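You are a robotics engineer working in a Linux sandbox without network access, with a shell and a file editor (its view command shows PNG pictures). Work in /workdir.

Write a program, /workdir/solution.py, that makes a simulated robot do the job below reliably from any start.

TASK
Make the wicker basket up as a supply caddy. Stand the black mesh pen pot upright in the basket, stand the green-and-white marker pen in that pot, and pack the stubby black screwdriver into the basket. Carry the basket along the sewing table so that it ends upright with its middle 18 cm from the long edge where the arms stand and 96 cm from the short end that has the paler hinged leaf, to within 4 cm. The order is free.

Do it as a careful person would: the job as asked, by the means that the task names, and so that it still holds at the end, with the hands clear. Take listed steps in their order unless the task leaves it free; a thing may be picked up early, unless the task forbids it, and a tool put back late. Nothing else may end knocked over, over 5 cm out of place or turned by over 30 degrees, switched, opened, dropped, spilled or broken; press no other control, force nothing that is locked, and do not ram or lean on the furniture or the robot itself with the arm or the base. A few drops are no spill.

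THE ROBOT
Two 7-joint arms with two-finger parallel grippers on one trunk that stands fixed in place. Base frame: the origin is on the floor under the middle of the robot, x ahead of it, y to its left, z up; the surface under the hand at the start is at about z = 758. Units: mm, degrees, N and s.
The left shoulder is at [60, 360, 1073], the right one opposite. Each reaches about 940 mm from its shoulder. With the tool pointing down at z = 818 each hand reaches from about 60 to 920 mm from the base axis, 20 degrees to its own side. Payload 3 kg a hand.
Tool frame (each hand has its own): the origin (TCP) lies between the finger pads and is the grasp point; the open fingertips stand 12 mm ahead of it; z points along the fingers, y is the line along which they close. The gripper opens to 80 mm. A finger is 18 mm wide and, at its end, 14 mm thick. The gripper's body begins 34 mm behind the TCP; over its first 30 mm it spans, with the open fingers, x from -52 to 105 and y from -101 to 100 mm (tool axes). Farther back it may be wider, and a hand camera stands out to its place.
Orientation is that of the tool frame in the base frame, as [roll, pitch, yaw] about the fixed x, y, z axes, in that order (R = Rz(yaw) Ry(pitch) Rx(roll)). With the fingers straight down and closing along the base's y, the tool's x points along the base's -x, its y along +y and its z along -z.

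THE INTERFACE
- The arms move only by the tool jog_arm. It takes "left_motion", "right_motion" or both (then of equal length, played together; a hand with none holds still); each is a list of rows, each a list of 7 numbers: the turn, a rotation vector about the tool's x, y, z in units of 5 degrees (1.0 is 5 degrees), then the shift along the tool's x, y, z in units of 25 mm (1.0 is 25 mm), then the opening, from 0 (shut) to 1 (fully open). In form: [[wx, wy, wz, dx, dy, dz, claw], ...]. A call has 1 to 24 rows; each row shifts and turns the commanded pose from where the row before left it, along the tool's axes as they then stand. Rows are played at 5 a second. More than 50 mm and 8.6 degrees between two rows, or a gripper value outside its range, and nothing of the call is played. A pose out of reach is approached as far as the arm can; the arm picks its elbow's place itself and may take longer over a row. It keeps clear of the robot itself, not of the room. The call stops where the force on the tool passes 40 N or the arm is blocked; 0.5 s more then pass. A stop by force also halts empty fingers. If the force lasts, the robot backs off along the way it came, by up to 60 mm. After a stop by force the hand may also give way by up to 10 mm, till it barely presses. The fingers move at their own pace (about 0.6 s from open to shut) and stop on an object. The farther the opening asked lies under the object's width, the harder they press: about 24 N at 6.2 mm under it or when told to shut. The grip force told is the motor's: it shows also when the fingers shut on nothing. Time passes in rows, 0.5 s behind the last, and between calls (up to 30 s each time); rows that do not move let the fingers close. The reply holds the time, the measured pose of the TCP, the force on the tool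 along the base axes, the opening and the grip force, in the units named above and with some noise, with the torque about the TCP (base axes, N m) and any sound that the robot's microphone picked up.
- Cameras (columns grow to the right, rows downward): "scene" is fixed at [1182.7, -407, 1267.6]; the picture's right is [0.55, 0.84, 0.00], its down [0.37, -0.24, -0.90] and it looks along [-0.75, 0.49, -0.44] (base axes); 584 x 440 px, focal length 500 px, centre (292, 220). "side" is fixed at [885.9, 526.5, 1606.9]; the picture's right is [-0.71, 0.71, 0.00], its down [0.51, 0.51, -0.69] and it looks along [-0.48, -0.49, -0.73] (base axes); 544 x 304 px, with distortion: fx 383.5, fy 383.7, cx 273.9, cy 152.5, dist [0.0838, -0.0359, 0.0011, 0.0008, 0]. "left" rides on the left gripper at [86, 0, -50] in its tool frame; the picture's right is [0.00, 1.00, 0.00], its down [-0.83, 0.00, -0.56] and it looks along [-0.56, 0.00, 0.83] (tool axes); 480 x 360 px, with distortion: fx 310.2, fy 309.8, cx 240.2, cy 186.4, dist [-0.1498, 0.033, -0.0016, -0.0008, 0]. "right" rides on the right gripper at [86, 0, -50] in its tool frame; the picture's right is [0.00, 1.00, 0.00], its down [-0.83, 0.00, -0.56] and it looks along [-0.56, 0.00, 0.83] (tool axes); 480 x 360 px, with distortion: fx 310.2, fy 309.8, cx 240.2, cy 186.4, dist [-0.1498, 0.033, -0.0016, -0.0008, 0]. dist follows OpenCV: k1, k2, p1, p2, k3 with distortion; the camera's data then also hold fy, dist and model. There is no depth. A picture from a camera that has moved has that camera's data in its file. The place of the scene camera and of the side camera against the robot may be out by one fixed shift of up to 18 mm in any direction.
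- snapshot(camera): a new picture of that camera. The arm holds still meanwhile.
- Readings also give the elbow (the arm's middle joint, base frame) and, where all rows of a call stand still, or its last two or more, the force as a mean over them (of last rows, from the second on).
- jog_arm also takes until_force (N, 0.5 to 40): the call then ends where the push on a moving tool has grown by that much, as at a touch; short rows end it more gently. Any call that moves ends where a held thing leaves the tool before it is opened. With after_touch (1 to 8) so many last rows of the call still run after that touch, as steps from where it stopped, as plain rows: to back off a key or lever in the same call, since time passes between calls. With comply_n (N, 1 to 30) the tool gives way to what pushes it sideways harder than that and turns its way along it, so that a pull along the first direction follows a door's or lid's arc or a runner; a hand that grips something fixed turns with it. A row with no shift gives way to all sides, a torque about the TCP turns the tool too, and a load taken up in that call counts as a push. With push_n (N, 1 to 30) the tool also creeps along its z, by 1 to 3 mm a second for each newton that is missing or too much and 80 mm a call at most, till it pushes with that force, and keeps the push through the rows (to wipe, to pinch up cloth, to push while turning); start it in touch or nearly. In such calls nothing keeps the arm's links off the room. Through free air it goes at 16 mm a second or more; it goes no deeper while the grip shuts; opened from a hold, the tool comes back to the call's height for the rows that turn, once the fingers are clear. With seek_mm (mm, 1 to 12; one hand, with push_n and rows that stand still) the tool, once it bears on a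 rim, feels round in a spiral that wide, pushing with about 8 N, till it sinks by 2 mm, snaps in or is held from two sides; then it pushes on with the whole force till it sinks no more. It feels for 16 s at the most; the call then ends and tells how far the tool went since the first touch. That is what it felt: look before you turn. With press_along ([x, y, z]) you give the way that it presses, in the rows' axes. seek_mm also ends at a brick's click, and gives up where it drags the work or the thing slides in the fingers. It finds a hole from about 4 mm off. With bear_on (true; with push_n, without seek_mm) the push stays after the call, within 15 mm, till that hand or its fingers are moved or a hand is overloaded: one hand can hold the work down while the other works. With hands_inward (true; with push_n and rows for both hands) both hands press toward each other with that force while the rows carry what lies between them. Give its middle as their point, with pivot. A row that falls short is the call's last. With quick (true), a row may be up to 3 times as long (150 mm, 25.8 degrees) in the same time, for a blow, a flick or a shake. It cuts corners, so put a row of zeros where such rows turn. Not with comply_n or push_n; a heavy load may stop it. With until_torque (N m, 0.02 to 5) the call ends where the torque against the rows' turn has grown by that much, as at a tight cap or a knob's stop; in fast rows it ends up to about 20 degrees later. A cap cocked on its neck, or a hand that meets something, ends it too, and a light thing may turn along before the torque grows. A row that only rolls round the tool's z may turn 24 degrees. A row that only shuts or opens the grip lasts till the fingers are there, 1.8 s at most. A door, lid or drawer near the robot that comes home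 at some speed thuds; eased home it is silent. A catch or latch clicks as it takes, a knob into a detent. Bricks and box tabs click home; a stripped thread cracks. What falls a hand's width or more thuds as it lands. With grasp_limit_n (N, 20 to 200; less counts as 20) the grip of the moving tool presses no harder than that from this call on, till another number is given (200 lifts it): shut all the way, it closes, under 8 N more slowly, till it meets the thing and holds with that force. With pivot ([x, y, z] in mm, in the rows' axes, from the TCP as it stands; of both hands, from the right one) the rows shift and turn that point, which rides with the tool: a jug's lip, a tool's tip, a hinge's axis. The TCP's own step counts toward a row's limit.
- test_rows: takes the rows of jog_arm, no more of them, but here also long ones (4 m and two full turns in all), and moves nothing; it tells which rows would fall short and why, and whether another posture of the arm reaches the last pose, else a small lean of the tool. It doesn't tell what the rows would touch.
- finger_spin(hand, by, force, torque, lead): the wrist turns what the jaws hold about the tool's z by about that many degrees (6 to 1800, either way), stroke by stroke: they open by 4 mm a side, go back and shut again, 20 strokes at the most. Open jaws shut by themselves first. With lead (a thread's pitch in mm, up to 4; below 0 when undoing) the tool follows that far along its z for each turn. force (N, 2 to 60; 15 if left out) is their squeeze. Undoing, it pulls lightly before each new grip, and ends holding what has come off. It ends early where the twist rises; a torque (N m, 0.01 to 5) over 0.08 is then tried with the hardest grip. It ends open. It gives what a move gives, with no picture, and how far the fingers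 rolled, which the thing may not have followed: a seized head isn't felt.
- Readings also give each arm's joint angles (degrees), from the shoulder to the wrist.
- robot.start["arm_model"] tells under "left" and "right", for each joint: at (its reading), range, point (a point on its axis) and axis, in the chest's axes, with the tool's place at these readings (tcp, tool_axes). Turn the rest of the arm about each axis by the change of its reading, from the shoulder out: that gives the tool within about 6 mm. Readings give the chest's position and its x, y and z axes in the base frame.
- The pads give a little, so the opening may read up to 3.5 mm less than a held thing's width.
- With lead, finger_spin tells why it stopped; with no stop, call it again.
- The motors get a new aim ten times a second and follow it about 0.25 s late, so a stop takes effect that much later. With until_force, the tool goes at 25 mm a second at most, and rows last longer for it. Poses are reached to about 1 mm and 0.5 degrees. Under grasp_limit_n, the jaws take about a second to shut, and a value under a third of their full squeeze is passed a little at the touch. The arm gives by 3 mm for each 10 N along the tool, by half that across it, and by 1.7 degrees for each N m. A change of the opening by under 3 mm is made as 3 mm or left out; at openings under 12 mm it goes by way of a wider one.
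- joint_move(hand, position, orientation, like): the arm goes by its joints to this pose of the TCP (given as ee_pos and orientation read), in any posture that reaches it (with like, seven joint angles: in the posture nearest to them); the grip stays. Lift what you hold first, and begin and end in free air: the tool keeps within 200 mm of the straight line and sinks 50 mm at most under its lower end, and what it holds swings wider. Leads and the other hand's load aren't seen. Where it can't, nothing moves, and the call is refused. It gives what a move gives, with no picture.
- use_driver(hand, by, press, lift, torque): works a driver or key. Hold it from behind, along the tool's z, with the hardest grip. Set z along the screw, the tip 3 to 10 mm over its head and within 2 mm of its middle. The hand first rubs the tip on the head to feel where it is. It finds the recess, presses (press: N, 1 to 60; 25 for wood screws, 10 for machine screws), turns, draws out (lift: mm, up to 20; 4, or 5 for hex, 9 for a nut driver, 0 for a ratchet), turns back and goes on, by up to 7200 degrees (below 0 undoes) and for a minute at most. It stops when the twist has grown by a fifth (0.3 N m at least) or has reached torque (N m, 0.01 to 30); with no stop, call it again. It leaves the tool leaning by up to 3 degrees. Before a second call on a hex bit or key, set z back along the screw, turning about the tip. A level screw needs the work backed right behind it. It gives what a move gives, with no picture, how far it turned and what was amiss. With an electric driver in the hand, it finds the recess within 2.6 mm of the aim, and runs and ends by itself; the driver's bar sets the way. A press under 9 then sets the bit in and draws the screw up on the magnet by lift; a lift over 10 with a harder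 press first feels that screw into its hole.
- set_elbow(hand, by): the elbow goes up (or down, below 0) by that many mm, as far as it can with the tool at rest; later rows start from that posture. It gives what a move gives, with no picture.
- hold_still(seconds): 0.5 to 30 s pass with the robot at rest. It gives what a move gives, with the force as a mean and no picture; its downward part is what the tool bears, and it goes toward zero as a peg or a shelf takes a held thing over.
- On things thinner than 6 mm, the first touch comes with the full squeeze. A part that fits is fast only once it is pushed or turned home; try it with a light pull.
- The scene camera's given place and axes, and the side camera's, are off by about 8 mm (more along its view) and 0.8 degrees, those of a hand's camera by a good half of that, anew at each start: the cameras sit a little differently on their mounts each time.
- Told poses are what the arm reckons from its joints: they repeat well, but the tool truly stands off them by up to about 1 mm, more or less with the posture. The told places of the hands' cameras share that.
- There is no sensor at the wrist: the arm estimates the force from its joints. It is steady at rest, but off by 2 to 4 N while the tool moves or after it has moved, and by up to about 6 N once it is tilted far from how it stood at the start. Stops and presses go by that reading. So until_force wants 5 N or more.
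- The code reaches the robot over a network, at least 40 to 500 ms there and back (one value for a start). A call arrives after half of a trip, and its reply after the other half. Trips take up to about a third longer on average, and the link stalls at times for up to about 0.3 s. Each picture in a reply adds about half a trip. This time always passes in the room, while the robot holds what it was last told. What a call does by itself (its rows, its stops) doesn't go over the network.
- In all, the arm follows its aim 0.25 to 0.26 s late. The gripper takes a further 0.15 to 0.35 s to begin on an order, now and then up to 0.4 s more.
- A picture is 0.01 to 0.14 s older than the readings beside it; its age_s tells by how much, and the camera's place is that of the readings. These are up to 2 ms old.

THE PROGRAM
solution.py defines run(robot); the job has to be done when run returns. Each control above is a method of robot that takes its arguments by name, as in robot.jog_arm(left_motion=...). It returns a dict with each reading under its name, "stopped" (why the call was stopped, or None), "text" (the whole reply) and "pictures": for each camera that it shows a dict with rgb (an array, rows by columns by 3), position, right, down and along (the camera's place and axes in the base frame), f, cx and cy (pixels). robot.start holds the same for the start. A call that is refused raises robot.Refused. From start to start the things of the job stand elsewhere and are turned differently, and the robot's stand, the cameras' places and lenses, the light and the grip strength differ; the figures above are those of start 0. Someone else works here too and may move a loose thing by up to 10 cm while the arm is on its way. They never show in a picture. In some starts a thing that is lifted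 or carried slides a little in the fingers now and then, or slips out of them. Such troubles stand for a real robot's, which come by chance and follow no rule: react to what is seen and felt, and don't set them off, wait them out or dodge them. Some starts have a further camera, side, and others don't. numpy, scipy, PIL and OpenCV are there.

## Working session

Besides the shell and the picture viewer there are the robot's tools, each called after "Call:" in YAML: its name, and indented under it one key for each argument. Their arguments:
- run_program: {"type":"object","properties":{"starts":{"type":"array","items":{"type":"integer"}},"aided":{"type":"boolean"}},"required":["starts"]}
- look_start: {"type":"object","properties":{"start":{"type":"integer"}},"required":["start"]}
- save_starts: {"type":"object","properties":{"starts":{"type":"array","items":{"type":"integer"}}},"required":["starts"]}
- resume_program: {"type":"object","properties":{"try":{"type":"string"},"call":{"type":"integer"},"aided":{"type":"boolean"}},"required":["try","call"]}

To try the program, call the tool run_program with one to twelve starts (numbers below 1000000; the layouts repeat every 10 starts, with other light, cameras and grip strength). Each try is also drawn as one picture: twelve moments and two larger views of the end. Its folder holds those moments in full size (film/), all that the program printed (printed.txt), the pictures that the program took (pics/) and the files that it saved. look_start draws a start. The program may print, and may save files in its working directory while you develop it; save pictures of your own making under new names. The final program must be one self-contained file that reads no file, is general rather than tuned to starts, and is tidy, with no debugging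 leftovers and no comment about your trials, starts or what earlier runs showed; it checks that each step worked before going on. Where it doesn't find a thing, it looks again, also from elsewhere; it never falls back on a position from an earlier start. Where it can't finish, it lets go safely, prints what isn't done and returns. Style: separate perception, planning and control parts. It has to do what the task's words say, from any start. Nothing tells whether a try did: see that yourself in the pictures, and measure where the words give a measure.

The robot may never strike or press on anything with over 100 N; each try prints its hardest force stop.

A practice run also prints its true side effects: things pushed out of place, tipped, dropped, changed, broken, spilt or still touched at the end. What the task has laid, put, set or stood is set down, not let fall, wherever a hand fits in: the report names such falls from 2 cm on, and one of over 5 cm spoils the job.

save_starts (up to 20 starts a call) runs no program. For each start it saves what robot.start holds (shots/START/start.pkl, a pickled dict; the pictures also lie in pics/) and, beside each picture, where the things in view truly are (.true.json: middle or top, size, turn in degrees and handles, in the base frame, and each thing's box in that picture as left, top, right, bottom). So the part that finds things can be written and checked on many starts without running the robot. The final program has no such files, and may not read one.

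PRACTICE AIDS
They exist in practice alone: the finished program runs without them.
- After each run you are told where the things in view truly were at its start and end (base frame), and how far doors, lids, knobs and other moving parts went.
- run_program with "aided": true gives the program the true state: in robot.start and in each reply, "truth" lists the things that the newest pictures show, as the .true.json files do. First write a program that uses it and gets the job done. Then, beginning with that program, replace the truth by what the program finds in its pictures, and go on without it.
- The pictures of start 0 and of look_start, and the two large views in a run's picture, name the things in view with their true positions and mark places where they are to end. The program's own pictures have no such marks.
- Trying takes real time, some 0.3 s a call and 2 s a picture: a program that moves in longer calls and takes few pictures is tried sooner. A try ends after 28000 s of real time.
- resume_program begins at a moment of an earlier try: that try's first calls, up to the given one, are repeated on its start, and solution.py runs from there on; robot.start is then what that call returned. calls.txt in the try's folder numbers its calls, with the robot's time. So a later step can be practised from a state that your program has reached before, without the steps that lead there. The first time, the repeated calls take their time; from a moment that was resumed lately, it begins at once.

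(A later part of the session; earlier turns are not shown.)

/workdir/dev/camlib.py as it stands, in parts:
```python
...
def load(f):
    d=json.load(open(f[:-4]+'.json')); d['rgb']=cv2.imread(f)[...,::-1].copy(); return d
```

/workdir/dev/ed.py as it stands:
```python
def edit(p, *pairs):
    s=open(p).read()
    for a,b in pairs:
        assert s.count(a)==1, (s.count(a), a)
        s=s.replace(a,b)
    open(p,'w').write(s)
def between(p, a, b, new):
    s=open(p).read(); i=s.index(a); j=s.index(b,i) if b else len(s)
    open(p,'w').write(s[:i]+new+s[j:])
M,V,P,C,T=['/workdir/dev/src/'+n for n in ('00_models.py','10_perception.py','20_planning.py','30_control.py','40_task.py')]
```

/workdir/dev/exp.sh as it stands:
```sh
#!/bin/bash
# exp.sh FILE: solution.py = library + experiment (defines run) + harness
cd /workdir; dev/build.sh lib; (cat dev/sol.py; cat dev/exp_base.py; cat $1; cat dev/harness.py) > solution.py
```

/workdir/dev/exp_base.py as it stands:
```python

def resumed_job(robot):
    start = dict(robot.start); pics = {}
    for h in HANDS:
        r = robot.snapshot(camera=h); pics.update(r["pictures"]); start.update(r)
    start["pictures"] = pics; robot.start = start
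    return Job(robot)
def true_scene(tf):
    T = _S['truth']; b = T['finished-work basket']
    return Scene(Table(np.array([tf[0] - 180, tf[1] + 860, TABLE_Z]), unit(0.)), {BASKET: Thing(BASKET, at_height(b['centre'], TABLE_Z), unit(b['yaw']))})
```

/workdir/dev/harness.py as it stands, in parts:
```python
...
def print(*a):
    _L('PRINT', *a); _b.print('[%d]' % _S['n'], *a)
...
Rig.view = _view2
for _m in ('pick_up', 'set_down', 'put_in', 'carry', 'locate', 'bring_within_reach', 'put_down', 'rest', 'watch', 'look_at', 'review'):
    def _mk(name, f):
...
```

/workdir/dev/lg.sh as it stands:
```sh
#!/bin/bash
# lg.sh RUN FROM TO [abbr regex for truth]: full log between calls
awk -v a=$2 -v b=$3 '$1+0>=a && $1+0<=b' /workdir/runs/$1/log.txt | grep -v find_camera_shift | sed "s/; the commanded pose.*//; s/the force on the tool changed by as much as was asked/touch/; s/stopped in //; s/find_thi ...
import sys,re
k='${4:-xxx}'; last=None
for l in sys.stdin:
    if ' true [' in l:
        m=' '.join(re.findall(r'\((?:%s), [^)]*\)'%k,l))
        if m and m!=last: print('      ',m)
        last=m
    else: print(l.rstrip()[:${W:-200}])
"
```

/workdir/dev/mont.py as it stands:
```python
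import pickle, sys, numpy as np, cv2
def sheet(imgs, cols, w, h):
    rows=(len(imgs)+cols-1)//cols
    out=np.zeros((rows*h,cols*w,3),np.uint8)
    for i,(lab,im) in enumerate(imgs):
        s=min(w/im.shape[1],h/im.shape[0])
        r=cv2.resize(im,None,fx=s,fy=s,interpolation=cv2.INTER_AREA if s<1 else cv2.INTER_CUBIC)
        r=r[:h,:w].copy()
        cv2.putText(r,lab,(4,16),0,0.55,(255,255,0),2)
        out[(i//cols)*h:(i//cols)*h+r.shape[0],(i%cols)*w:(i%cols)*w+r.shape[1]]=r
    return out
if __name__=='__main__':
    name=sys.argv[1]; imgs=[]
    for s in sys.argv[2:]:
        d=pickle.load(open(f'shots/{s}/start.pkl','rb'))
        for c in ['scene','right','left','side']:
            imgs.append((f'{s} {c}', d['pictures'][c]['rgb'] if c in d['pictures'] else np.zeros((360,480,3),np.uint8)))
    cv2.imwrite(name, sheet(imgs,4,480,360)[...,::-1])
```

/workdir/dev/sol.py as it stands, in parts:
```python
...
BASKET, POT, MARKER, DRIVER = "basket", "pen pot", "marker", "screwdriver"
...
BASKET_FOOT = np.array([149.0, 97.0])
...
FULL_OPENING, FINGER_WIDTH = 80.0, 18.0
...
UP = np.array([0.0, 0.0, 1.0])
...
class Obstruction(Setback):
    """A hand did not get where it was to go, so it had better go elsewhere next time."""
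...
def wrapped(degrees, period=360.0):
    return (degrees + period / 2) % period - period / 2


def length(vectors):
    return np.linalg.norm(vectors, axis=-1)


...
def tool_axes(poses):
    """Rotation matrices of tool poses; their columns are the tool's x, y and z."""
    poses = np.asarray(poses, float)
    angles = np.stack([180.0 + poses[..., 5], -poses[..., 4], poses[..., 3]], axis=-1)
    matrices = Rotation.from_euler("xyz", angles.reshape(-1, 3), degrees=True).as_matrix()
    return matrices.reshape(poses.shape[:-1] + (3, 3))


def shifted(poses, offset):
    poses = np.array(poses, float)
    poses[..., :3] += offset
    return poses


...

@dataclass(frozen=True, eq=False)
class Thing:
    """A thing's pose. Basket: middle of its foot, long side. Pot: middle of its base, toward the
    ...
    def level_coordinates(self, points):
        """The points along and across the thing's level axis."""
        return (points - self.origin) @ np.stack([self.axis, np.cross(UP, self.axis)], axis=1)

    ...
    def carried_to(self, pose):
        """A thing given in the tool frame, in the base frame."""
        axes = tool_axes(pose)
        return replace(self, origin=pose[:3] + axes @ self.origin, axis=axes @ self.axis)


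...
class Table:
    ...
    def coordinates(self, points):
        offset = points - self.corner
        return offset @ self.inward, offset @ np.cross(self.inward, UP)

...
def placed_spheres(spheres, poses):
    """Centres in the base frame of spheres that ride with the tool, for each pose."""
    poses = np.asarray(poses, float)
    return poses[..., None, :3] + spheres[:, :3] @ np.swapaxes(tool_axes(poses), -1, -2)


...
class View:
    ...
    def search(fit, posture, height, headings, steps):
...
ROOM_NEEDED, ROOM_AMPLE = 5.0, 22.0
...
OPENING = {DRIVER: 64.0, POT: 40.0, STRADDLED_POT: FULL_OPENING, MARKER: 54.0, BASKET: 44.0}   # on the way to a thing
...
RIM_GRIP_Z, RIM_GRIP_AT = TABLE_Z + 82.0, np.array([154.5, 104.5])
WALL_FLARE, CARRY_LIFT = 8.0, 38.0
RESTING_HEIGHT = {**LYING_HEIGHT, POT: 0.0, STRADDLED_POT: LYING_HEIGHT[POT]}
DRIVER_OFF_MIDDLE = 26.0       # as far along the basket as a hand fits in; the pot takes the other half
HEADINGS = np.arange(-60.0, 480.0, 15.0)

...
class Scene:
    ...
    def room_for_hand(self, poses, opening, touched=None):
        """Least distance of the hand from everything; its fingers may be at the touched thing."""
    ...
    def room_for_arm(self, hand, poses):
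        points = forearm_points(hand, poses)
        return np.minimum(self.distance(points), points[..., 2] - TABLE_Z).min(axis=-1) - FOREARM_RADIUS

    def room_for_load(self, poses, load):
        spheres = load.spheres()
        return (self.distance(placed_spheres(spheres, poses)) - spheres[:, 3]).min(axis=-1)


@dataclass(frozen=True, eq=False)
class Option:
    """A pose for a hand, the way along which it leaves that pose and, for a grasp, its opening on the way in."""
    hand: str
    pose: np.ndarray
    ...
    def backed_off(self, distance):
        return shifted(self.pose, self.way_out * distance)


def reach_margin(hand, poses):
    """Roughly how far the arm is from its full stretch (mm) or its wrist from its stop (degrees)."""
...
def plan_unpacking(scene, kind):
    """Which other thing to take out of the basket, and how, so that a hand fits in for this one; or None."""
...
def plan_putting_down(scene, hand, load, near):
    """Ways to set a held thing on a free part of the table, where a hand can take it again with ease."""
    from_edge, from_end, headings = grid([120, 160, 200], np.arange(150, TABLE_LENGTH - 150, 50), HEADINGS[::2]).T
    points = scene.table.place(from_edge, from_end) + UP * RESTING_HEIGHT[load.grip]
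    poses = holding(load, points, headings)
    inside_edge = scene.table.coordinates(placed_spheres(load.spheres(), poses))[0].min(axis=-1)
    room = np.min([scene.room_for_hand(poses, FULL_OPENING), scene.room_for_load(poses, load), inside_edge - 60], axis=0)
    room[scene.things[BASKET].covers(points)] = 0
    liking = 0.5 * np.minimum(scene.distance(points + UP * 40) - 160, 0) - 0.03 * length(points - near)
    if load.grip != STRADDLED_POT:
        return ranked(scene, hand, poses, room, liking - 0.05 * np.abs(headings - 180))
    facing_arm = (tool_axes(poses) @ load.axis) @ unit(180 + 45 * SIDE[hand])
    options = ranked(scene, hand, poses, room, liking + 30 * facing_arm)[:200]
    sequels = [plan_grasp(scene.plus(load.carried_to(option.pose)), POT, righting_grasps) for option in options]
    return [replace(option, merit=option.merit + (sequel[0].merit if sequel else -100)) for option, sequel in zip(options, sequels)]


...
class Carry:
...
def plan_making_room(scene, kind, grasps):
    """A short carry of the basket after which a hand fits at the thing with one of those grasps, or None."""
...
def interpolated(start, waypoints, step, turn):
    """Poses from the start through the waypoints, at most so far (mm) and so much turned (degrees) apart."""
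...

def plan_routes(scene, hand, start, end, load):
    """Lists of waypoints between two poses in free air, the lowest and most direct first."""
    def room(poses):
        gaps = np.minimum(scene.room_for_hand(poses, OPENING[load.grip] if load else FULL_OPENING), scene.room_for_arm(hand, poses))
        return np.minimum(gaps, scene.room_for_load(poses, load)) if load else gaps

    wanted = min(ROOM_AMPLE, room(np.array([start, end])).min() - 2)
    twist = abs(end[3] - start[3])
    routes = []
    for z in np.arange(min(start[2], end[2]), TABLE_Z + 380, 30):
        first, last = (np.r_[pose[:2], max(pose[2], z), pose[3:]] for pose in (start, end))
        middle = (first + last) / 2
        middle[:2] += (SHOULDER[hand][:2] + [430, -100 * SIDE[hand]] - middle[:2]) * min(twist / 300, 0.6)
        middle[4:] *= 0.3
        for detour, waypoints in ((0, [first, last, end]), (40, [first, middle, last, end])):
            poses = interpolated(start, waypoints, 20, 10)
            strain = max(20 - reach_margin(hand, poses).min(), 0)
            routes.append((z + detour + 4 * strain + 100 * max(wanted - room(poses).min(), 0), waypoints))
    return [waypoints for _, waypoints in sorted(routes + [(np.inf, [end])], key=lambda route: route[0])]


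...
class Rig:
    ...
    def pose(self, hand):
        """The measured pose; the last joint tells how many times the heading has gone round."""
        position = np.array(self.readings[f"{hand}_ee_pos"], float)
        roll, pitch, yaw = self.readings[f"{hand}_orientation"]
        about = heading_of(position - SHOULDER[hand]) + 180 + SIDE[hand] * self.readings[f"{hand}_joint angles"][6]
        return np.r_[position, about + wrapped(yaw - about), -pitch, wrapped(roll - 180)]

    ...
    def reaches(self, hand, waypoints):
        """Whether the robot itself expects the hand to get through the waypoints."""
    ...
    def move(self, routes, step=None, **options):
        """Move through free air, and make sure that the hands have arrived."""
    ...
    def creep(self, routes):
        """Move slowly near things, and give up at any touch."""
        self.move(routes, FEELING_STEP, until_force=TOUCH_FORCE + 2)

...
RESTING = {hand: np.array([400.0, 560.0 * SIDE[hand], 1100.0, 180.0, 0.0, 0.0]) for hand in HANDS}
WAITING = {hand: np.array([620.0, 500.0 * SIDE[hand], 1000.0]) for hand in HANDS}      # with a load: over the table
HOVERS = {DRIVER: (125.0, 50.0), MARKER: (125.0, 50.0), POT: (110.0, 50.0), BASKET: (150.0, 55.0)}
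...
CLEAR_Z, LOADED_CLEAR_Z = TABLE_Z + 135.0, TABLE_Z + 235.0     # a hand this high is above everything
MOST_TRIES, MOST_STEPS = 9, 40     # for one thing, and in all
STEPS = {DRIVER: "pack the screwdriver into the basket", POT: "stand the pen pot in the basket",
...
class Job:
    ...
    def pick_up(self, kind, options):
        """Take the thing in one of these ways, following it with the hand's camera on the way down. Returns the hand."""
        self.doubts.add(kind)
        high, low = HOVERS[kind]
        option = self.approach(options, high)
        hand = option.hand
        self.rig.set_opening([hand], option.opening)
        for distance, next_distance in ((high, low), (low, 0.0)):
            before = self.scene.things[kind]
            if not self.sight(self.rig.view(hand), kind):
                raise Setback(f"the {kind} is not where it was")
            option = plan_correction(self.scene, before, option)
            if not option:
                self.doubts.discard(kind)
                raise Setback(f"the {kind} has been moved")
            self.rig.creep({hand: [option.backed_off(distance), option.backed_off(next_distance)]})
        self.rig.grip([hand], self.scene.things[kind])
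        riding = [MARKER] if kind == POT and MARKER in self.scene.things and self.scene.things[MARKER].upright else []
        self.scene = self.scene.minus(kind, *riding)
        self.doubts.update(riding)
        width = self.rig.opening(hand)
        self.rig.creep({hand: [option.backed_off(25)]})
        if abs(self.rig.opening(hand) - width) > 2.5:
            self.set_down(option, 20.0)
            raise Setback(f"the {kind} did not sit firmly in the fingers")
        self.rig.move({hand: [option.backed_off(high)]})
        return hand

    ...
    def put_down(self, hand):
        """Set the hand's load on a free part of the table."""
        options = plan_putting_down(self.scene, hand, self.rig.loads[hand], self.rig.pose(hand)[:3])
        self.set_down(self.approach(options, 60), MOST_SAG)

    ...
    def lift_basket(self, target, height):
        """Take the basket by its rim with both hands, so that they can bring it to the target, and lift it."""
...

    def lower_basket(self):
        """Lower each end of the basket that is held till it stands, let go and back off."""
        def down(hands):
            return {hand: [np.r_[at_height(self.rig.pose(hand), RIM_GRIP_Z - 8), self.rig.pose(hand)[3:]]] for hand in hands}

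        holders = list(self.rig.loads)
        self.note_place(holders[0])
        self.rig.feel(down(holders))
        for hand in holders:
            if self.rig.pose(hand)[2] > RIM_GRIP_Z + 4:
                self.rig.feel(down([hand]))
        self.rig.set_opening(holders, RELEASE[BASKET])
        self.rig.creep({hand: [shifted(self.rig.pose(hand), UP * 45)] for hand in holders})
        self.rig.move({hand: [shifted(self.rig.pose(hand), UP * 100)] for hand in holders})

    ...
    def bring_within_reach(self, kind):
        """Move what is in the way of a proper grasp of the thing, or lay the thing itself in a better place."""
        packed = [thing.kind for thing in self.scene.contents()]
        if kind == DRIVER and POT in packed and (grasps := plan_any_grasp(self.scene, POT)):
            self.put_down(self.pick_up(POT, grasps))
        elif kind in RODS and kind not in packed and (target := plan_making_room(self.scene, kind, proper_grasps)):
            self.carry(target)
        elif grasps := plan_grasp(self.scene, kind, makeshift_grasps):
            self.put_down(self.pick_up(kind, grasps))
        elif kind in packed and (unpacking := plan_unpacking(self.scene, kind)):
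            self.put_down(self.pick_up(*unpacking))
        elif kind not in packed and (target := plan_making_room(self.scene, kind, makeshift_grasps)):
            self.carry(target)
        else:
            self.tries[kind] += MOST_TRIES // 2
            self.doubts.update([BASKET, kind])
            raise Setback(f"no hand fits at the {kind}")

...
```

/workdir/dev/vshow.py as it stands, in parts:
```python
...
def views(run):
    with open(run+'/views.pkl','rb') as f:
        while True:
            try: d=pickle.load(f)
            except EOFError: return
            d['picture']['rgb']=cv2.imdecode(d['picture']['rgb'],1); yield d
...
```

Call:
resume_program:
  try: "023_start55"
  call: 86
  aided: true

```text
start 55: the program ran to its end; ended at 353 s after 57 calls; force stops 0; side effects: basket is still touched; picture: runs/029_start55/film.png
truly, at the start (base frame, mm): pen pot middle [579.0, 404.0, 807.0], turned 75.0 degrees; basket top [647.0, 167.0, 766.0], turned 88.0 degrees; marker pen middle [596.0, -359.0, 767.0], turned -7.0 degrees; stubby screwdriver middle [829.0, -216.0, 774.0], turned 103.0 degrees; finished-work basket middle [647.0, 167.0, 808.0], turned 88.0 degrees; table front top [660.0, -110.0, 758.0], turned -90.0 degrees; mobile phone middle [835.0, -365.0, 762.0], turned -86.0 degrees
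truly, at the end (base frame, mm): pen pot middle [596.0, 114.0, 917.0], turned 108.0 degrees; basket top [646.0, 167.0, 868.0], turned 89.0 degrees; marker pen middle [640.0, 130.0, 876.0], turned 110.0 degrees; stubby screwdriver middle [599.0, 53.0, 878.0], turned -18.0 degrees; finished-work basket middle [646.0, 167.0, 910.0], turned 89.0 degrees; table front top [660.0, -110.0, 758.0], turned -90.0 degrees; phone pouch middle [945.0, 209.0, 765.0], its own corners [[787.0, 244.0, 759.0], [787.0, 150.0, 759.0], [1058.0, 143.0, 761.0], [1077.0, 274.0, 764.0]], 100% lying open; needle bar middle [1054.0, 149.0, 865.0], slid to 7.7 (shut -3.0, open 29.0); thread tension dial middle [1069.0, 172.0, 861.0], turned to 0.0 degrees (shut -120.0, open 120.0); slide plate middle [1050.0, 194.0, 759.0], slid to 0.0 (shut 0.0, open 52.0); table leaf middle [1021.0, 501.0, 749.0], turned to -0.0 degrees (shut 0.0, open 119.0); presser foot middle [1066.0, 150.0, 817.0], slid to 1.0 (shut 0.0, open 10.0); stitch length lever middle [998.0, -106.0, 829.0], turned to 22.0 degrees (shut 30.0, open -28.0)
truly, parts that move: thread take-up lever slides from -35 (shut) to 12 (open) mm: -0 at the start, -0 to -0 on the way, -0 at the end; foot pressure screw turns from -180 (shut) to 180 (open) degrees: 0 at the start, 0 to 0 on the way, 0 at the end; needle bar slides from -3 (shut) to 29 (open) mm: 7.7 at the start, 7.7 to 7.7 on the way, 7.7 at the end; thread tension dial turns from -120 (shut) to 120 (open) degrees: 0 at the start, 0 to 0 on the way, 0 at the end; presser foot slides from 0 (shut) to 10 (open) mm: 1 at the start, 1 to 1 on the way, 1 at the end; stitch length lever turns from 30 (shut) to -28 (open) degrees: 22 at the start, 22 to 22 on the way, 22 at the end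; hand crank turns from 0 (shut) to 360 (open) degrees: -0 at the start, -0 to -0 on the way, -0 at the end; hand wheel turns from 0 (shut) to 360 (open) degrees: -0 at the start, -0 to -0 on the way, -0 at the end
[3] start {'mar': (-2.0, -77.0, 3, 145), 'pen': (60.0, 1.0, 17, 0), 'scr': (-23.0, 3.0, -90, 0)}
[36] after 32 [0. 1.] {'mar': (-2.0, -9.0, 9, 145), 'pen': (61.0, 49.0, 17, 0), 'scr': (-21.0, 69.0, 88, 0)}
[36]    grasp False unpack pen pot alone True
[39] after 36 [0. 1.] {'mar': (-2.0, -10.0, 10, 145), 'pen': (60.0, 49.0, 18, 1), 'scr': (-23.0, 67.0, 89, 1)}
[39]    grasp False unpack pen pot alone True
[42] after 40 [0. 1.] {'mar': (-2.0, -9.0, 10, 145), 'pen': (61.0, 48.0, 17, 0), 'scr': (-22.0, 68.0, 89, 0)}
[42]    grasp False unpack pen pot alone True
[45] after 44 [0. 1.] {'mar': (-1.0, -9.0, 9, 145), 'pen': (61.0, 49.0, 17, 1), 'scr': (-21.0, 69.0, 88, 1)}
[45]    grasp True unpack pen pot alone True
[48] after 40 [-0. -1.] {'mar': (8.0, -81.0, 0, 80), 'pen': (61.0, -33.0, 15, 0), 'scr': (-24.0, -14.0, -89, 0)}
[48]    grasp False unpack None alone False
[51] after 36 [ 1. -0.] {'mar': (65.0, -78.0, 3, 74), 'pen': (92.0, -28.0, 13, 0), 'scr': (30.0, -22.0, 58, 150)}
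[51]    grasp False unpack None alone False
[54] after 40 [-1.  0.] {'mar': (-58.0, -78.0, -1, 53), 'pen': (-70.0, -26.0, -7, 1), 'scr': (-123.0, -4.0, 87, 155)}
[54]    grasp False unpack None alone False
[57] after 40 [0. 1.] {'mar': (-37.0, 5.0, 21, 146), 'pen': (-54.0, 49.0, 19, 1), 'scr': (-107.0, 68.0, 73, 163)}
[57]    grasp False unpack pen pot alone True
```

```bash
cd /workdir/dev; cat > /tmp/e.py <<'E'
from ed import *
edit(P,
('WALL_FLARE, CARRY_LIFT = 8.0, 38.0\n', '''WALL_FLARE, CARRY_LIFT = 8.0, 38.0
FIRST_LIFT, WELL_INSIDE = 25.0, 220.0      # a load is lifted higher only this far from the table's edge
SLIDING_SLOPE = 36.0           # at this slope of the basket's floor, everything on it slides
'''),
('''    def room_for_load(self, poses, load):
        spheres = load.spheres()
        return (self.distance(placed_spheres(spheres, poses)) - spheres[:, 3]).min(axis=-1)
''','''    def room_for_load(self, poses, load):
        spheres = load.spheres()
        return (self.distance(placed_spheres(spheres, poses)) - spheres[:, 3]).min(axis=-1)

    def room_under_way(self, hand, poses, load):
        """Least distance from everything of the hand, its arm and its load, if it has one."""
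        gaps = np.minimum(self.room_for_hand(poses, OPENING[load.grip] if load else FULL_OPENING), self.room_for_arm(hand, poses))
        return np.minimum(gaps, self.room_for_load(poses, load)).min() if load else gaps.min()
'''),
('''    def room(poses):
        gaps = np.minimum(scene.room_for_hand(poses, OPENING[load.grip] if load else FULL_OPENING), scene.room_for_arm(hand, poses))
        return np.minimum(gaps, scene.room_for_load(poses, load)) if load else gaps

    wanted = min(ROOM_AMPLE, room(np.array([start, end])).min() - 2)
''','''    wanted = min(ROOM_AMPLE, scene.room_under_way(hand, np.array([start, end]), load) - 2)
'''),
('''            routes.append((z + detour + 4 * strain + 100 * max(wanted - room(poses).min(), 0), waypoints))
''','''            crowding = max(wanted - scene.room_under_way(hand, poses, load), 0)
            routes.append((z + detour + 4 * strain + 100 * crowding, waypoints))
'''),
('''def plan_routes(''','''def plan_lifting(scene, option, load, height):
    """Waypoints for lifting a load off the table. Where there is room, it is drawn in from the edge while still low."""
    start = option.backed_off(FIRST_LIFT)
    for distance in np.arange(WELL_INSIDE - scene.table.coordinates(load.carried_to(start).origin)[0], 10, -25):
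        waypoints = shifted([shifted(start, UP * 10), option.backed_off(height)], scene.table.inward * distance)
        poses = interpolated(start, waypoints, 15, 10)
        if min(scene.room_under_way(option.hand, poses, load), reach_margin(option.hand, poses).min()) > ROOM_AMPLE:
            return waypoints
    return [option.backed_off(height)]


def plan_routes('''),
('''scene.distance(points + UP * 40) - 160, 0) - 0.03 * length(points - near)''', '''scene.distance(points + UP * 40) - 160, 0) - 0.03 * length(points - near) + 0.05 * from_edge'''),
('''@dataclass(frozen=True, eq=False)
class Carry:''','''def plan_tipping(scene, kind):
    """The way down which the thing has to slide toward the basket's middle, and the lift that such a slope needs."""
    basket = scene.things[BASKET]
    place = basket.level_coordinates(scene.things[kind].spheres()[:, :3].mean(axis=0))
    way = np.argmax(np.abs(place) / (BASKET_FOOT - 65))
    downhill = -np.sign(place[way]) * [basket.axis, np.cross(UP, basket.axis)][way]
    return downhill, BASKET_FOOT[way] * np.sin(np.radians(SLIDING_SLOPE)) + 10


def tipping_routes(poses, downhill):
    """Waypoints in step for the two hands, which slowly tip what they hold and level it again."""
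    pivot = np.mean(list(poses.values()), axis=0)[:3]

    def tipped(pose, slope):
        turn = Rotation.from_rotvec(np.cross(UP, downhill) * slope, degrees=True)
        roll, pitch, heading = (turn * Rotation.from_matrix(tool_axes(pose))).as_euler("xyz", degrees=True)
        return np.r_[pivot + turn.apply(pose[:3] - pivot), pose[3] + wrapped(heading - pose[3]), -pitch, wrapped(roll - 180)]

    slopes = np.r_[np.linspace(0, SLIDING_SLOPE, 19), np.full(3, SLIDING_SLOPE), np.linspace(SLIDING_SLOPE, 0, 10)]
    return {hand: [tipped(pose, slope) for slope in slopes] for hand, pose in poses.items()}


@dataclass(frozen=True, eq=False)
class Carry:'''))
edit(T,
('[620.0, 500.0', '[690.0, 500.0'),
('self.rig.creep({hand: [option.backed_off(25)]})', 'self.rig.creep({hand: [option.backed_off(FIRST_LIFT)]})'),
('''        self.rig.move({hand: [option.backed_off(high)]})
        return hand''','''        self.rig.move({hand: plan_lifting(self.scene, option, self.rig.loads[hand], high)})
        return hand'''),
('''    def lower_basket(self):''','''    def tip_basket(self, downhill, lift):
        """Tip the basket in the air, so that what lies against one wall slides away from it."""
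        routes = tipping_routes(self.lift_basket(self.scene.things[BASKET], lift), downhill)
        if not all(self.rig.reaches(hand, route) for hand, route in routes.items()):
            raise Obstruction("the hands cannot tip the basket")
        self.rig.move(routes)
        self.lower_basket()

    def lower_basket(self):'''),
('''        elif kind in packed and (unpacking := plan_unpacking(self.scene, kind)):
            self.put_down(self.pick_up(*unpacking))
        elif kind not in packed and (target''','''        elif kind in packed and (unpacking := plan_unpacking(self.scene, kind)):
            self.put_down(self.pick_up(*unpacking))
        elif kind in packed:
            self.tip_basket(*plan_tipping(self.scene, kind))
        elif (target'''),
('MOST_TRIES, MOST_STEPS = 9, 40 ', 'MOST_TRIES, MOST_STEPS = 10, 40'))
edit(T, ('''        elif (target := plan_making_room(self.scene, kind, makeshift_grasps)):''','''        elif target := plan_making_room(self.scene, kind, makeshift_grasps):'''))
edit('/workdir/dev/harness.py', ("'put_in', 'carry',", "'put_in', 'carry', 'tip_basket',"))
E
PYTHONPATH=. python3 /tmp/e.py; cd ..; cat > dev/exp_go.py <<'E'
_whole = run
def run(robot):
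    resumed_job(robot); _whole(robot)
E
dev/exp.sh dev/exp_go.py; grep -n "marker has left" runs/021_start20/log.txt runs/021_start25/log.txt runs/018_start3[679]/log.txt | cut -c1-80; cat dev/dg.sh
```

```text
runs/021_start20/log.txt:203: 94 191.5 PRINT Setback: the marker has left the le
runs/021_start25/log.txt:227:111 202.9 PRINT Setback: the marker has left the ri
runs/018_start36/log.txt:266:118 245.8 PRINT Setback: the marker has left the le
runs/018_start37/log.txt:159: 72 156.0 PRINT Setback: the marker has left the ri
runs/018_start39/log.txt:244:118 264.7 PRINT Setback: the marker has left the ri
#!/bin/bash
# digest of a run's log
for r in "$@"; do echo "=== $r"; awk '$1>3 || /find_table/' /workdir/runs/$r/log.txt | grep -v '   true' | grep -v find_camera_shift | awk '!/ jog / || /STOP/' | sed 's/; the commanded pose.*//; s/the force on the tool changed by as much as was asked/touch/; s/stopped in //; s/find_thing //; s/np.float64//g; s/array//g; s/  */ /g' | cut -c1-${W:-190}; done
```

Call:
resume_program:
  try: "023_start55"
  call: 86
  aided: true

```text
start 55: the program ran to its end; ended at 1341 s after 746 calls; force stops 0; side effects: none; picture: runs/030_start55/film.png
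truly, at the start (base frame, mm): pen pot middle [579.0, 404.0, 807.0], turned 75.0 degrees; basket top [647.0, 167.0, 766.0], turned 88.0 degrees; marker pen middle [596.0, -359.0, 767.0], turned -7.0 degrees; stubby screwdriver middle [829.0, -216.0, 774.0], turned 103.0 degrees; finished-work basket middle [647.0, 167.0, 808.0], turned 88.0 degrees; table front top [660.0, -110.0, 758.0], turned -90.0 degrees; mobile phone middle [835.0, -365.0, 762.0], turned -86.0 degrees
truly, at the end (base frame, mm): pen pot middle [684.0, -51.0, 815.0], turned 52.0 degrees; basket top [654.0, -149.0, 766.0], turned 95.0 degrees; marker pen middle [680.0, -47.0, 832.0], turned 103.0 degrees; stubby screwdriver middle [615.0, -183.0, 782.0], turned 3.0 degrees; finished-work basket middle [654.0, -149.0, 808.0], turned 95.0 degrees; table front top [660.0, -110.0, 758.0], turned -90.0 degrees
truly, parts that move: thread take-up lever slides from -35 (shut) to 12 (open) mm: -0 at the start, -0 to -0 on the way, -0 at the end; foot pressure screw turns from -180 (shut) to 180 (open) degrees: 0 at the start, 0 to 0 on the way, 0 at the end; needle bar slides from -3 (shut) to 29 (open) mm: 7.7 at the start, 7.7 to 7.7 on the way, 7.7 at the end; thread tension dial turns from -120 (shut) to 120 (open) degrees: 0 at the start, 0 to 0 on the way, 0 at the end; presser foot slides from 0 (shut) to 10 (open) mm: 1 at the start, 1 to 1 on the way, 1 at the end; stitch length lever turns from 30 (shut) to -28 (open) degrees: 22 at the start, 22 to 22 on the way, 22 at the end; hand crank turns from 0 (shut) to 360 (open) degrees: -0 at the start, -0 to -0 on the way, -0 at the end; hand wheel turns from 0 (shut) to 360 (open) degrees: -0 at the start, -0 to -0 on the way, -0 at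 the end
 marker has been moved.
[71] Setback: the marker has met something on its way down.
[79] Setback: the marker has left the right hand.
[97] Setback: the marker has left the right hand.
[115] Setback: the basket has left the left hand.
[236] Setback: the screwdriver is not where it was.
[244] Setback: a move was stopped: stopped in row 15 (right hand): the force on the tool changed by as much as was asked; the commanded pose now lies on the row's line, as far along as the tool got.
[285] Setback: a move was stopped: stopped in row 15 (left hand): the force on the tool changed by as much as was asked; the commanded pose now lies on the row's line, as far along as the tool got.
[299] Setback: a move was stopped: stopped in row 14 (right hand): the force on the tool changed by as much as was asked; the commanded pose now lies on the row's line, as far along as the tool got.
[341] Setback: the screwdriver is not where it was.
[354] Setback: a move was stopped: stopped in row 15 (left hand): the force on the tool changed by as much as was asked; the commanded pose now lies on the row's line, as far along as the tool got.
[369] Setback: the screwdriver is not where it was.
[379] Setback: the screwdriver is not where it was.
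[389] Setback: the screwdriver is not where it was.
[399] Setback: the screwdriver is not where it was.
[434] Setback: the pen pot is not where it was.
[445] Setback: the pen pot is not where it was.
[514] Setback: the pen pot is not where it was.
[525] Setback: the pen pot is not where it was.
[585] Setback: no hand fits at the pen pot.
[621] Setback: something is in the way of the basket or of the hands at its rim.
[630] Setback: something is in the way of the basket or of the hands at its rim.
[660] Setback: something is in the way of the basket or of the hands at its rim.
[669] Setback: something is in the way of the basket or of the hands at its rim.
[678] Setback: something is in the way of the basket or of the hands at its rim.
[687] Setback: something is in the way of the basket or of the hands at its rim.
[702] Setback: something is in the way of the basket or of the hands at its rim.
[708] Setback: something is in the way of the basket or of the hands at its rim.
[741] Setback: something is in the way of the basket or of the hands at its rim.
[746] Not done: pack the screwdriver into the basket.
[746] Not done: stand the pen pot in the basket.
[746] Not done: stand the marker in the pot.
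[746] Not done: carry the basket to its place.
```

```bash
cd /workdir; W=150 dev/dg.sh 030_start55 | head -120; python3 -c "
import sys; sys.path.insert(0,'dev')
from vshow import *
for r in ('030_start55','023_start55'):
    print(r,{d['hand']:d['tint'] for d in list(views('runs/'+r))[:4]})"
```

```text
=== 030_start55
 5 171.2 find_table (([489. , 751.5, 758. ]), (-0.3125), 'goal', ([ 663.8, -209.5, 758. ]), [660.0, -110.0, 758.0]) 0.2s
 5 171.2 v1 pen pot score 0.69 at [659.1 221.1 815. ] hd 0 el 90 ERR [11.1 -5.9 0. ] 0 (tilt 0) 0.1s
 5 171.2 v2 pen pot score 0.55 at [656. 261.1 806. ] hd 82 el 0 ERR [ 8. 34.1 -9. ] 0 (tilt 0) 0.9s
 5 171.2 v3 pen pot score 0.72 at [653.7 234.1 815. ] hd 0 el 90 ERR [5.7 7.1 0. ] 0 (tilt 0) 0.1s
 5 171.2 v4 pen pot score 0.41 at [ 812.6 -368.8 798. ] hd 175 el 0 ERR [ 164.6 -595.8 -17. ] 0 (tilt 0) 0.8s
 5 171.2 v1 screwdriver score 0.50 at [648.2 139.1 782. ] hd 1 el 0 ERR [ 5.2 -4.9 0. ] 3 (tilt 0) 0.4s
 5 171.2 v2 screwdriver score 0.49 at [694.8 258.8 782. ] hd 39 el 0 ERR [ 51.8 114.8 0. ] 41 (tilt 0) 0.3s
 5 171.2 v3 screwdriver score 0.23 at [507.7 325.9 774. ] hd 99 el 0 ERR [-135.3 181.9 -8. ] -79 (tilt 0) 0.2s
 5 171.2 v4 screwdriver score 0.59 at [ 904.6 -243.3 774. ] hd -54 el 0 ERR [ 261.6 -387.3 -8. ] -52 (tilt 0) 0.2s
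 5 171.2 v1 marker score 0.77 at [735.8 155.6 775. ] hd 91 el 0 ERR [11.8 -6.4 1. ] 0 (tilt 145) 0.2s
 5 171.2 v2 marker score 0.40 at [732.3 175.2 775. ] hd 87 el 0 ERR [ 8.3 13.2 1. ] -4 (tilt 145) 0.2s
 5 171.2 v3 marker score 0.67 at [730.5 169.2 775. ] hd 91 el 0 ERR [6.5 7.2 1. ] 0 (tilt 145) 0.2s
 5 171.2 v4 marker score 0.00 at [625.7 227.1 842.5] hd -180 el -90 ERR [-98.3 65.1 68.5] 89 (tilt 145) 0.1s
 5 171.2 >> review
 5 171.2 >> locate basket
 5 171.2 >> look_at [657.1 154.8 758. ] 
 8 182.2 v5 basket score 0.84 at [648.1 168. 758. ] hd 89 el 0 ERR [1.1 1. ] 1 (tilt 0) 0.1s
 8 182.2 >> locate screwdriver
 11 185.9 v6 screwdriver score 0.43 at [671.6 235.4 782. ] hd -54 el 0 ERR [28.6 91.4 0. ] -52 (tilt 0) 0.2s
 11 185.9 v7 screwdriver score 0.58 at [ 904.6 -241.8 774. ] hd -54 el 0 ERR [ 261.6 -385.8 -8. ] -52 (tilt 0) 0.2s
 11 185.9 >> look_at [ 904.6 -241.8 758. ] 
 15 194.2 v8 screwdriver score 0.34 at [ 891.1 -370.8 774. ] hd -162 el 0 ERR [ 248.1 -514.8 -8. ] 20 (tilt 0) 0.2s
 15 194.2 >> look_at [671.6 235.4 758. ] 
 18 198.5 v9 screwdriver score 0.65 at [644.6 142.9 782. ] hd 1 el 0 ERR [ 1.6 -1.1 0. ] 3 (tilt 0) 0.1s
 18 198.5 >> bring_within_reach marker
 18 198.5 >> tip_basket [-1. 0. 0.] 
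 26 218.6 rim_in_place True 0.1s
 29 224.1 rim_in_place True 0.1s
 38 248.3 jog left 7 uf [700.6, 319.4, 840.0] [-171.7, 0.1, 178.9] F [1.5, 0.8, 0.8] o 7.7 q7 -9.2 STOP row 6 (left hand): touch
 38 248.3 jog right 7 uf [595.6, 14.6, 840.9] [171.6, 0.1, 178.7] F [-1.3, -0.6, 0.9] o 7.7 q7 35.3 STOP row 6 (left hand): touch
 41 253.4 >> review
 41 253.4 >> locate basket
 41 253.4 >> look_at [648.5 166.8 758. ] 
 44 256.9 v14 basket score 0.83 at [649. 168.5 758. ] hd 88 el 0 ERR [1. 1.5] -0 (tilt 0) 0.1s
 44 256.9 v14 pen pot score 0.77 at [601.2 231.4 815. ] hd 0 el 90 ERR [1.2 0.4 0. ] 0 (tilt 0) 0.1s
 44 256.9 v14 screwdriver score 0.66 at [583.7 144.4 782. ] hd -2 el 0 ERR [ 4.7 -1.6 0. ] 0 (tilt 0) 0.1s
 44 256.9 v14 marker score 0.89 at [660.8 165.8 775. ] hd 99 el 0 ERR [3.8 0.8 1. ] -0 (tilt 145) 0.2s
 44 256.9 >> bring_within_reach marker
 44 256.9 >> pick_up marker 
 44 256.9 >> rest left
 49 270.4 v15 marker score 0.81 at [658.9 171.1 775. ] hd 98 el 0 ERR [1.9 6.1 1. ] -2 (tilt 145) 0.2s
 49 270.4 PRINT Setback: the marker has been moved.
 49 270.4 >> review
 49 270.4 >> bring_within_reach marker
 49 270.4 >> pick_up marker 
 53 275.9 v16 marker score 0.80 at [659.4 172.1 775. ] hd 98 el 0 ERR [2.4 7.1 1. ] -1 (tilt 145) 0.2s
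 55 280.3 v17 marker score 0.43 at [656.7 172.2 775. ] hd 103 el 0 ERR [-0.3 7.2 1. ] 4 (tilt 145) 0.1s
 55 280.3 PRINT Setback: the marker has been moved.
 56 282.4 >> review
 56 282.4 >> bring_within_reach marker
 56 282.4 >> pick_up marker 
 60 287.2 v18 marker score 0.78 at [658.8 171.6 775. ] hd 98 el 0 ERR [1.8 6.6 1. ] -2 (tilt 145) 0.2s
 60 287.2 PRINT Setback: the marker has been moved.
 60 287.2 >> review
 60 287.2 >> bring_within_reach marker
 60 287.2 >> pick_up marker 
 64 292.6 v19 marker score 0.82 at [659.4 171.5 775. ] hd 98 el 0 ERR [2.4 6.5 1. ] -1 (tilt 145) 0.2s
 66 296.8 v20 marker score 0.44 at [661.1 170.7 775. ] hd 96 el 0 ERR [4.1 5.7 1. ] -3 (tilt 145) 0.1s
 69 303.4 >> set_down [660.4 115.2 782.4 315.6 15. 0. ] 
 71 305.7 jog right 15 uf [660.9, 115.1, 805.0] [-179.6, -15.0, -44.5] F [-0.3, -0.2, 0.0] o 22.0 q7 -75.0 STOP row 4 (right hand): touch
 71 305.7 PRINT Setback: the marker has met something on its way down.
 72 309.6 >> review
 72 309.6 >> rest right
 74 316.7 >> locate basket
 74 316.7 >> look_at [649. 168.5 758. ] 
 77 320.7 v21 basket score 0.73 at [616.2 132.8 758. ] hd 115 el 0 ERR [ 3.2 -1.2] -0 (tilt 0) 0.1s
 77 320.7 >> put_down right
 79 322.6 jog right 10 [677.0, -488.8, 957.0] [179.6, -14.8, -180.0] F [-1.8, -0.5, -0.7] o 0.0 q7 -9.7 STOP row 4 (right hand): the held thing left t
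 79 322.6 SOUND heard thud
 79 322.6 PRINT Setback: the marker has left the right hand.
 80 323.9 >> review
 80 323.9 >> locate marker
 80 323.9 >> look_at [ 714.2 -528.6 758. ] 
 83 327.3 v22 marker score 1.00 at [ 723.8 -535. 767. ] hd 2 el 0 ERR [2.8 1. 1. ] -1 (tilt 50) 0.0s
 83 327.3 >> put_in marker 
 83 327.3 >> watch left
 85 332.6 >> pick_up marker 
 89 337.2 v23 marker score 1.00 at [ 722.8 -534.8 767. ] hd 2 el 0 ERR [1.8 1.2 1. ] -0 (tilt 50) 0.0s
 91 341.3 v24 marker score 0.90 at [ 724.8 -533.4 767. ] hd -1 el 0 ERR [3.8 2.6 1. ] -4 (tilt 50) 0.0s
 97 355.0 jog right 24 [624.9, -127.1, 967.1] [-179.7, 38.1, -106.6] F [0.1, 2.0, 0.7] o 0.0 q7 -91.0 STOP row 21 (right hand): the held thing left th
 97 355.0 SOUND heard thud
 97 355.0 PRINT Setback: the marker has left the right hand.
 98 356.2 >> review
 98 356.2 >> locate basket
 98 356.2 >> look_at [616.2 132.8 758. ] 
101 359.3 v25 basket score 0.77 at [617.2 132.3 758. ] hd 115 el 0 ERR [ 4.2 -1.7] -0 (tilt 0) 0.1s
101 359.3 v25 pen pot score 0.79 at [545.2 169.2 815. ] hd 0 el 90 ERR [2.2 0.2 0. ] 0 (tilt 0) 0.1s
101 359.3 v25 marker score 0.98 at [ 660.6 -144.7 767. ] hd 63 el 0 ERR [ 3.6 -1.7 1. ] 1 (tilt 54) 0.0s
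101 359.3 >> bring_within_reach marker
101 359.3 >> carry [647.2 212.3 758. ]
108 369.5 rim_in_place True 0.1s
111 374.7 rim_in_place True 0.1s
115 384.9 jog left 11 [605.4, 361.2, 878.2] [-172.0, -0.2, -155.2] F [-0.2, 0.0, 0.0] o 0.0 q7 10.6 STOP row 11 (left hand): the held thing left the t
115 384.9 jog right 11 [688.4, 60.0, 877.1] [172.6, -0.1, -155.3] F [-0.4, -1.0, -4.9] o 9.5 q7 9.8 STOP row 11 (left hand): the held thing left the t
115 384.9 PRINT Setback: the basket has left the left hand.
116 388.9 jog right 19 uf [688.1, 59.1, 841.1] [171.5, -0.1, -155.4] F [-0.3, 1.2, -1.5] o 7.7 q7 9.0 STOP row 17 (right hand): touch
121 396.2 >> review
121 396.2 >> locate basket
121 396.2 >> look_at [647.5 207.7 758. ] 
121 396.2 >> rest right
125 404.1 v30 basket score 0.71 at [646.5 205.2 758. ] hd 114 el 0 ERR [ 2.5 -2.8] -1 (tilt 0) 0.1s
125 404.1 v30 pen pot score 0.77 at [575.3 241.9 815. ] hd 0 el 90 ERR [ 0.3 -0.1 0. ] 0 (tilt 0) 0.1s
125 404.1 v30 screwdriver score 0.79 at [595. 158.4 782. ] hd 23 el 0 ERR [ 4. -0.6 0. ] -1 (tilt 0) 0.1s
125 404.1 >> put_in marker 
125 404.1 >> watch left
127 409.7 >> pick_up marker 
131 416.2 v31 marker score 0.92 at [ 659.8 -142.1 767. ] hd 62 el 0 ERR [2.8 0.9 1. ] -0 (tilt 54) 0.1s
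133 420.3 v32 marker score 0.97 at [ 659.5 -142.5 767. ] hd 62 el 0 ERR [2.5 0.5 1. ] -0 (tilt 54) 0.0s
139 433.7 >> watch left
140 433.7 v33 basket score 0.59 at [647.7 202.5 758. ] hd 115 el 0 ERR [ 3.7 -5.5] -0 (tilt 0) 0.1s
140 433.7 v33 pen pot score 0.57 at [578.3 241.9 815. ] hd 0 el 90 ERR [ 3.3 -0.1 0. ] 0 (tilt 0) 0.1s
140 433.7 find_held_marker v33 slope 26 (25) o [38.2 -0.1 28.5] ([38.5 -0.2 28. ]) marker score 0.95 at [566.2 260.5 963.1] hd 122 el 82 ERR [-0.8 -0.
142 436.1 v34 basket score 0.57 at [648.2 202.2 758. ] hd 113 el 0 ERR [ 4.2 -5.8] -2 (tilt 0) 0.1s
142 436.1 v34 pen pot score 0.57 at [577.8 241.4 815. ] hd 0 el 90 ERR [ 2.8 -0.6 0. ] 0 (tilt 0) 0.1s
142 436.1 find_held_marker v34 slope 25 (25) o [38.5 -0.1 28. ] ([38.5 -0.2 28. ]) marker score 0.96 at [567.1 256.1 933.6] hd 119 el 82 ERR [ 0.1 -0.
142 436.1 >> set_down [574.9 242.2 887.3 300. -57. 0. ] 
144 443.4 jog right 14 uf [574.8, 241.4, 886.9] [179.9, 57.1, -60.3] F [-0.3, 1.4, 2.3] o 16.9 q7 -95.1 STOP row 12 (right hand): touch
147 448.3 >> review
147 448.3 >> locate basket
030_start55 {'left': (0.43964123725891113, -0.3901669979095459), 'right': (0.2586151361465454, -0.4385948181152344)}
023_start55 {'left': (0.4544715881347656, -0.4346346855163574), 'right': (0.46154356002807617, -0.44053149223327637)}
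```

```bash
cd /workdir; dev/lg.sh 030_start55 63 75 'mar|bas|pen' | cut -c1-175; grep find_camera_shift runs/030_start55/log.txt runs/023_start55/log.txt | cut -c1-80; python3 dev/vshow.py 030_start55:19,20,21 >/dev/null
```

```text
 63 292.6 jog right 1 [659.4, 115.5, 907.3] [179.8, -14.8, -42.5] F [-1.3, -1.6, 0.9] o 79.7 q7 -79.9
       (bas, [648. 167. 808.], 89.0, 0) (pen, [600. 231. 815.], 105.0, 0) (mar, [657. 165. 774.], 99.0, 145)
 64 292.6 v19 marker score 0.82 at [659.4 171.5 775. ] hd 98 el 0 ERR [2.4 6.5 1. ] -1 (tilt 145) 0.2s
 65 296.8 jog right 16 uf [661.3, 116.6, 833.1] [179.8, -14.8, -42.0] F [-0.7, -0.5, 1.6] o 79.7 q7 -77.9
 66 296.8 v20 marker score 0.44 at [661.1 170.7 775. ] hd 96 el 0 ERR [4.1 5.7 1. ] -3 (tilt 145) 0.1s
 67 300.1 jog right 11 uf [660.2, 115.0, 782.9] [-179.7, -14.9, -44.1] F [-0.3, -0.1, 2.2] o 79.7 q7 -74.9
 68 301.7 jog right 1 [659.9, 116.2, 783.2] [-179.3, -15.4, -44.5] F [-0.3, 0.9, 2.0] o 25.6 q7 -74.0
       (bas, [634. 165. 808.], 92.0, 0) (pen, [582. 226. 816.], 108.0, 1) (mar, [645. 168. 774.], 105.0, 144)
 69 303.4 jog right 5 uf [661.3, 115.4, 807.4] [-180.0, -14.8, -44.8] F [0.4, -0.4, -0.4] o 22.1 q7 -75.2
       (bas, [637. 153. 808.], 102.0, 0) (pen, [575. 208. 815.], 126.0, 0) (mar, [641. 166. 787.], 111.0, 132)
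 69 303.4 >> set_down [660.4 115.2 782.4 315.6 15. 0. ]
 70 304.3 jog right 1 uf [660.7, 114.7, 807.3] [-180.0, -14.9, -44.2] F [1.0, -1.1, 1.0] o 22.1 q7 -75.5
       (bas, [636. 152. 808.], 103.0, 0) (pen, [573. 207. 815.], 126.0, 0) (mar, [640. 165. 787.], 112.0, 132)
 71 305.7 jog right 15 uf [660.9, 115.1, 805.0] [-179.6, -15.0, -44.5] F [-0.3, -0.2, 0.0] o 22.0 q7 -75.0 STOP row 4 (right hand): touch
       (bas, [636. 152. 808.], 104.0, 0) (pen, [573. 207. 815.], 128.0, 0) (mar, [640. 166. 786.], 112.0, 133)
 71 305.7 PRINT Setback: the marker has met something on its way down.
 72 309.6 jog right 16 [662.0, 117.1, 991.8] [179.4, -14.9, -43.7] F [-0.6, -0.8, 0.1] o 15.8 q7 -82.5
       (bas, [613. 134. 808.], 115.0, 0) (pen, [543. 169. 815.], 129.0, 0) (mar, [625. 153. 954.], 135.0, 125)
 72 309.6 >> review
 72 309.6 >> rest right
 73 315.2 jog right 24 [685.5, -429.6, 997.9] [179.5, -14.7, -164.2] F [-2.1, 0.0, 0.7] o 15.7 q7 -18.5
       (bas, [613. 134. 808.], 115.0, 0) (pen, [543. 169. 815.], 129.0, 0) (mar, [ 734. -415. 957.], 16.0, 123)
 74 316.7 jog right 4 [688.1, -500.9, 999.8] [179.6, -14.9, 179.9] F [-0.9, -0.7, -0.7] o 15.7 q7 -11.5
       (bas, [613. 134. 808.], 115.0, 0) (pen, [543. 169. 815.], 129.0, 0) (mar, [ 738. -501. 959.], 0.0, 123)
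 74 316.7 >> locate basket
 74 316.7 >> look_at [649. 168.5 758. ]
runs/030_start55/log.txt:  2 165.6 find_camera_shift [-14.    4.    8.7] 0.3s
runs/030_start55/log.txt:  2 165.6 find_camera_shift [-13.5   3.9  12.2] 0.3s
runs/030_start55/log.txt:  4 171.2 find_camera_shift [-3.2 -2.5  3.1] 0.3s
runs/030_start55/log.txt:  5 171.2 find_camera_shift [-1.8  3.6  6.6] 0.3s
runs/030_start55/log.txt:  8 182.2 find_camera_shift [-3.4 -2.5  2.9] 0.3s
runs/030_start55/log.txt: 10 185.9 find_camera_shift [-3.6 -3.2  3. ] 0.3s
runs/030_start55/log.txt: 11 185.9 find_camera_shift [-1.9  4.   6.5] 0.3s
runs/030_start55/log.txt: 15 194.2 find_camera_shift [-2.3  6.5  5.8] 0.3s
runs/030_start55/log.txt: 18 198.5 find_camera_shift [-3.6 -2.3  3.4] 0.3s
runs/030_start55/log.txt: 26 218.6 find_camera_shift [-2.2  4.5  5.6] 0.2s
runs/023_start55/log.txt:  0   0.0 find_camera_shift [-3.1 -2.7  2.7] 0.3s
runs/023_start55/log.txt:  0   0.0 find_camera_shift [-1.9  4.6  5.2] 0.3s
runs/023_start55/log.txt:  2   3.3 find_camera_shift [-3.4 -2.1  3.3] 0.4s
runs/023_start55/log.txt:  3   3.3 find_camera_shift [-2.5  4.4  6.6] 0.4s
runs/023_start55/log.txt:  6  18.2 find_camera_shift [-3.6 -2.   3.1] 0.4s
runs/023_start55/log.txt: 12  29.4 find_camera_shift [-2.9  4.9  5.3] 0.3s
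runs/023_start55/log.txt: 14  34.4 find_camera_shift [-2.6  4.8  5.5] 0.3s
runs/023_start55/log.txt: 22  52.4 find_camera_shift [-13.7   3.9   9.1] 0.3s
runs/023_start55/log.txt: 24  54.9 find_camera_shift [-13.7   3.8   9.1] 0.4s
runs/023_start55/log.txt: 32  70.9 find_camera_shift [-2.4  5.9  5.3] 0.4s
```

View /workdir/dev/m.png

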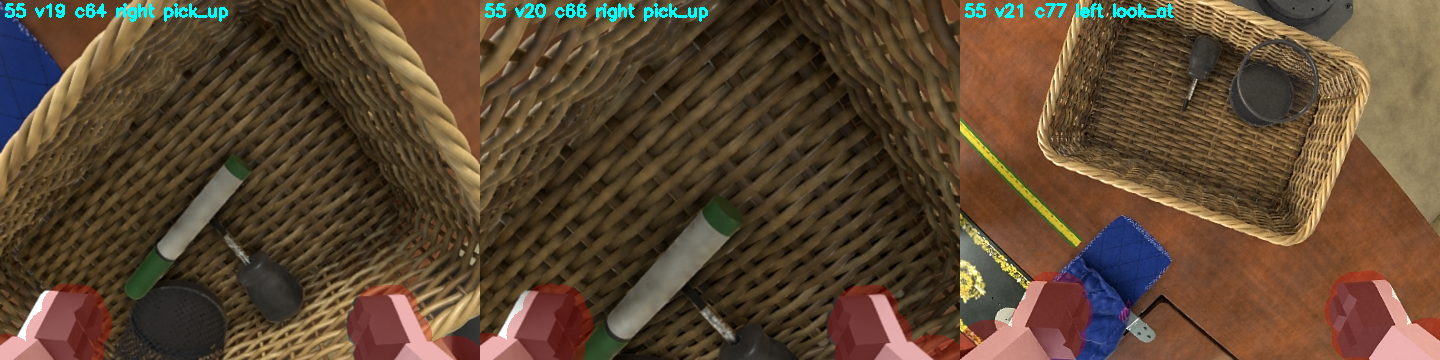

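```bash
cd /workdir; python3 - <<'E'
import glob,re,numpy as np
np.set_printoptions(precision=1,suppress=True)
bad=[];n=0;tot=0
for f in sorted(glob.glob('runs/0[12]*/log.txt')):
    L=open(f).read().split('\n'); S=[]; 
    for i,l in enumerate(L):
        m=re.search(r'find_camera_shift \[([^\]]*)\]',l)
        if m:
            o=next((re.search(r' o (\S+)',x).group(1) for x in L[i::-1] if ' jog' in x),'80')
            S.append((np.array([float(x) for x in m.group(1).split()]),float(o),int(l.split()[0])))
    if len(S)<6: continue
    tot+=1
    ref=[S[0][0],S[1][0],S[2][0],S[3][0]]
    d=[np.abs(ref[0]-ref[2]).max(),np.abs(ref[1]-ref[3]).max()]
    out=[(s[2],s[1],s[0]) for s in S[4:] if min(np.abs(s[0]-r).max() for r in ref)>4]
    if max(d)>3 or out: print(f[5:-8],'first',np.array(d),out)
print(tot)
E
```

```text
016_start16 first [ 0.2 18.1] [(29, 16.2, array([-1.2,  1.4, -4.2]))]
018_start36 first [ 3.1 12.2] []
019_start36 first [ 3.1 12.2] []
022_start43 first [0.6 3.9] []
023_start55 first [0.6 1.4] [(22, 33.8, array([-13.7,   3.9,   9.1])), (24, 33.8, array([-13.7,   3.8,   9.1]))]
027_start55 first [11.1 11.6] []
028_start55 first [11.3 12.2] []
029_start55 first [11.3 12.2] []
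73
```

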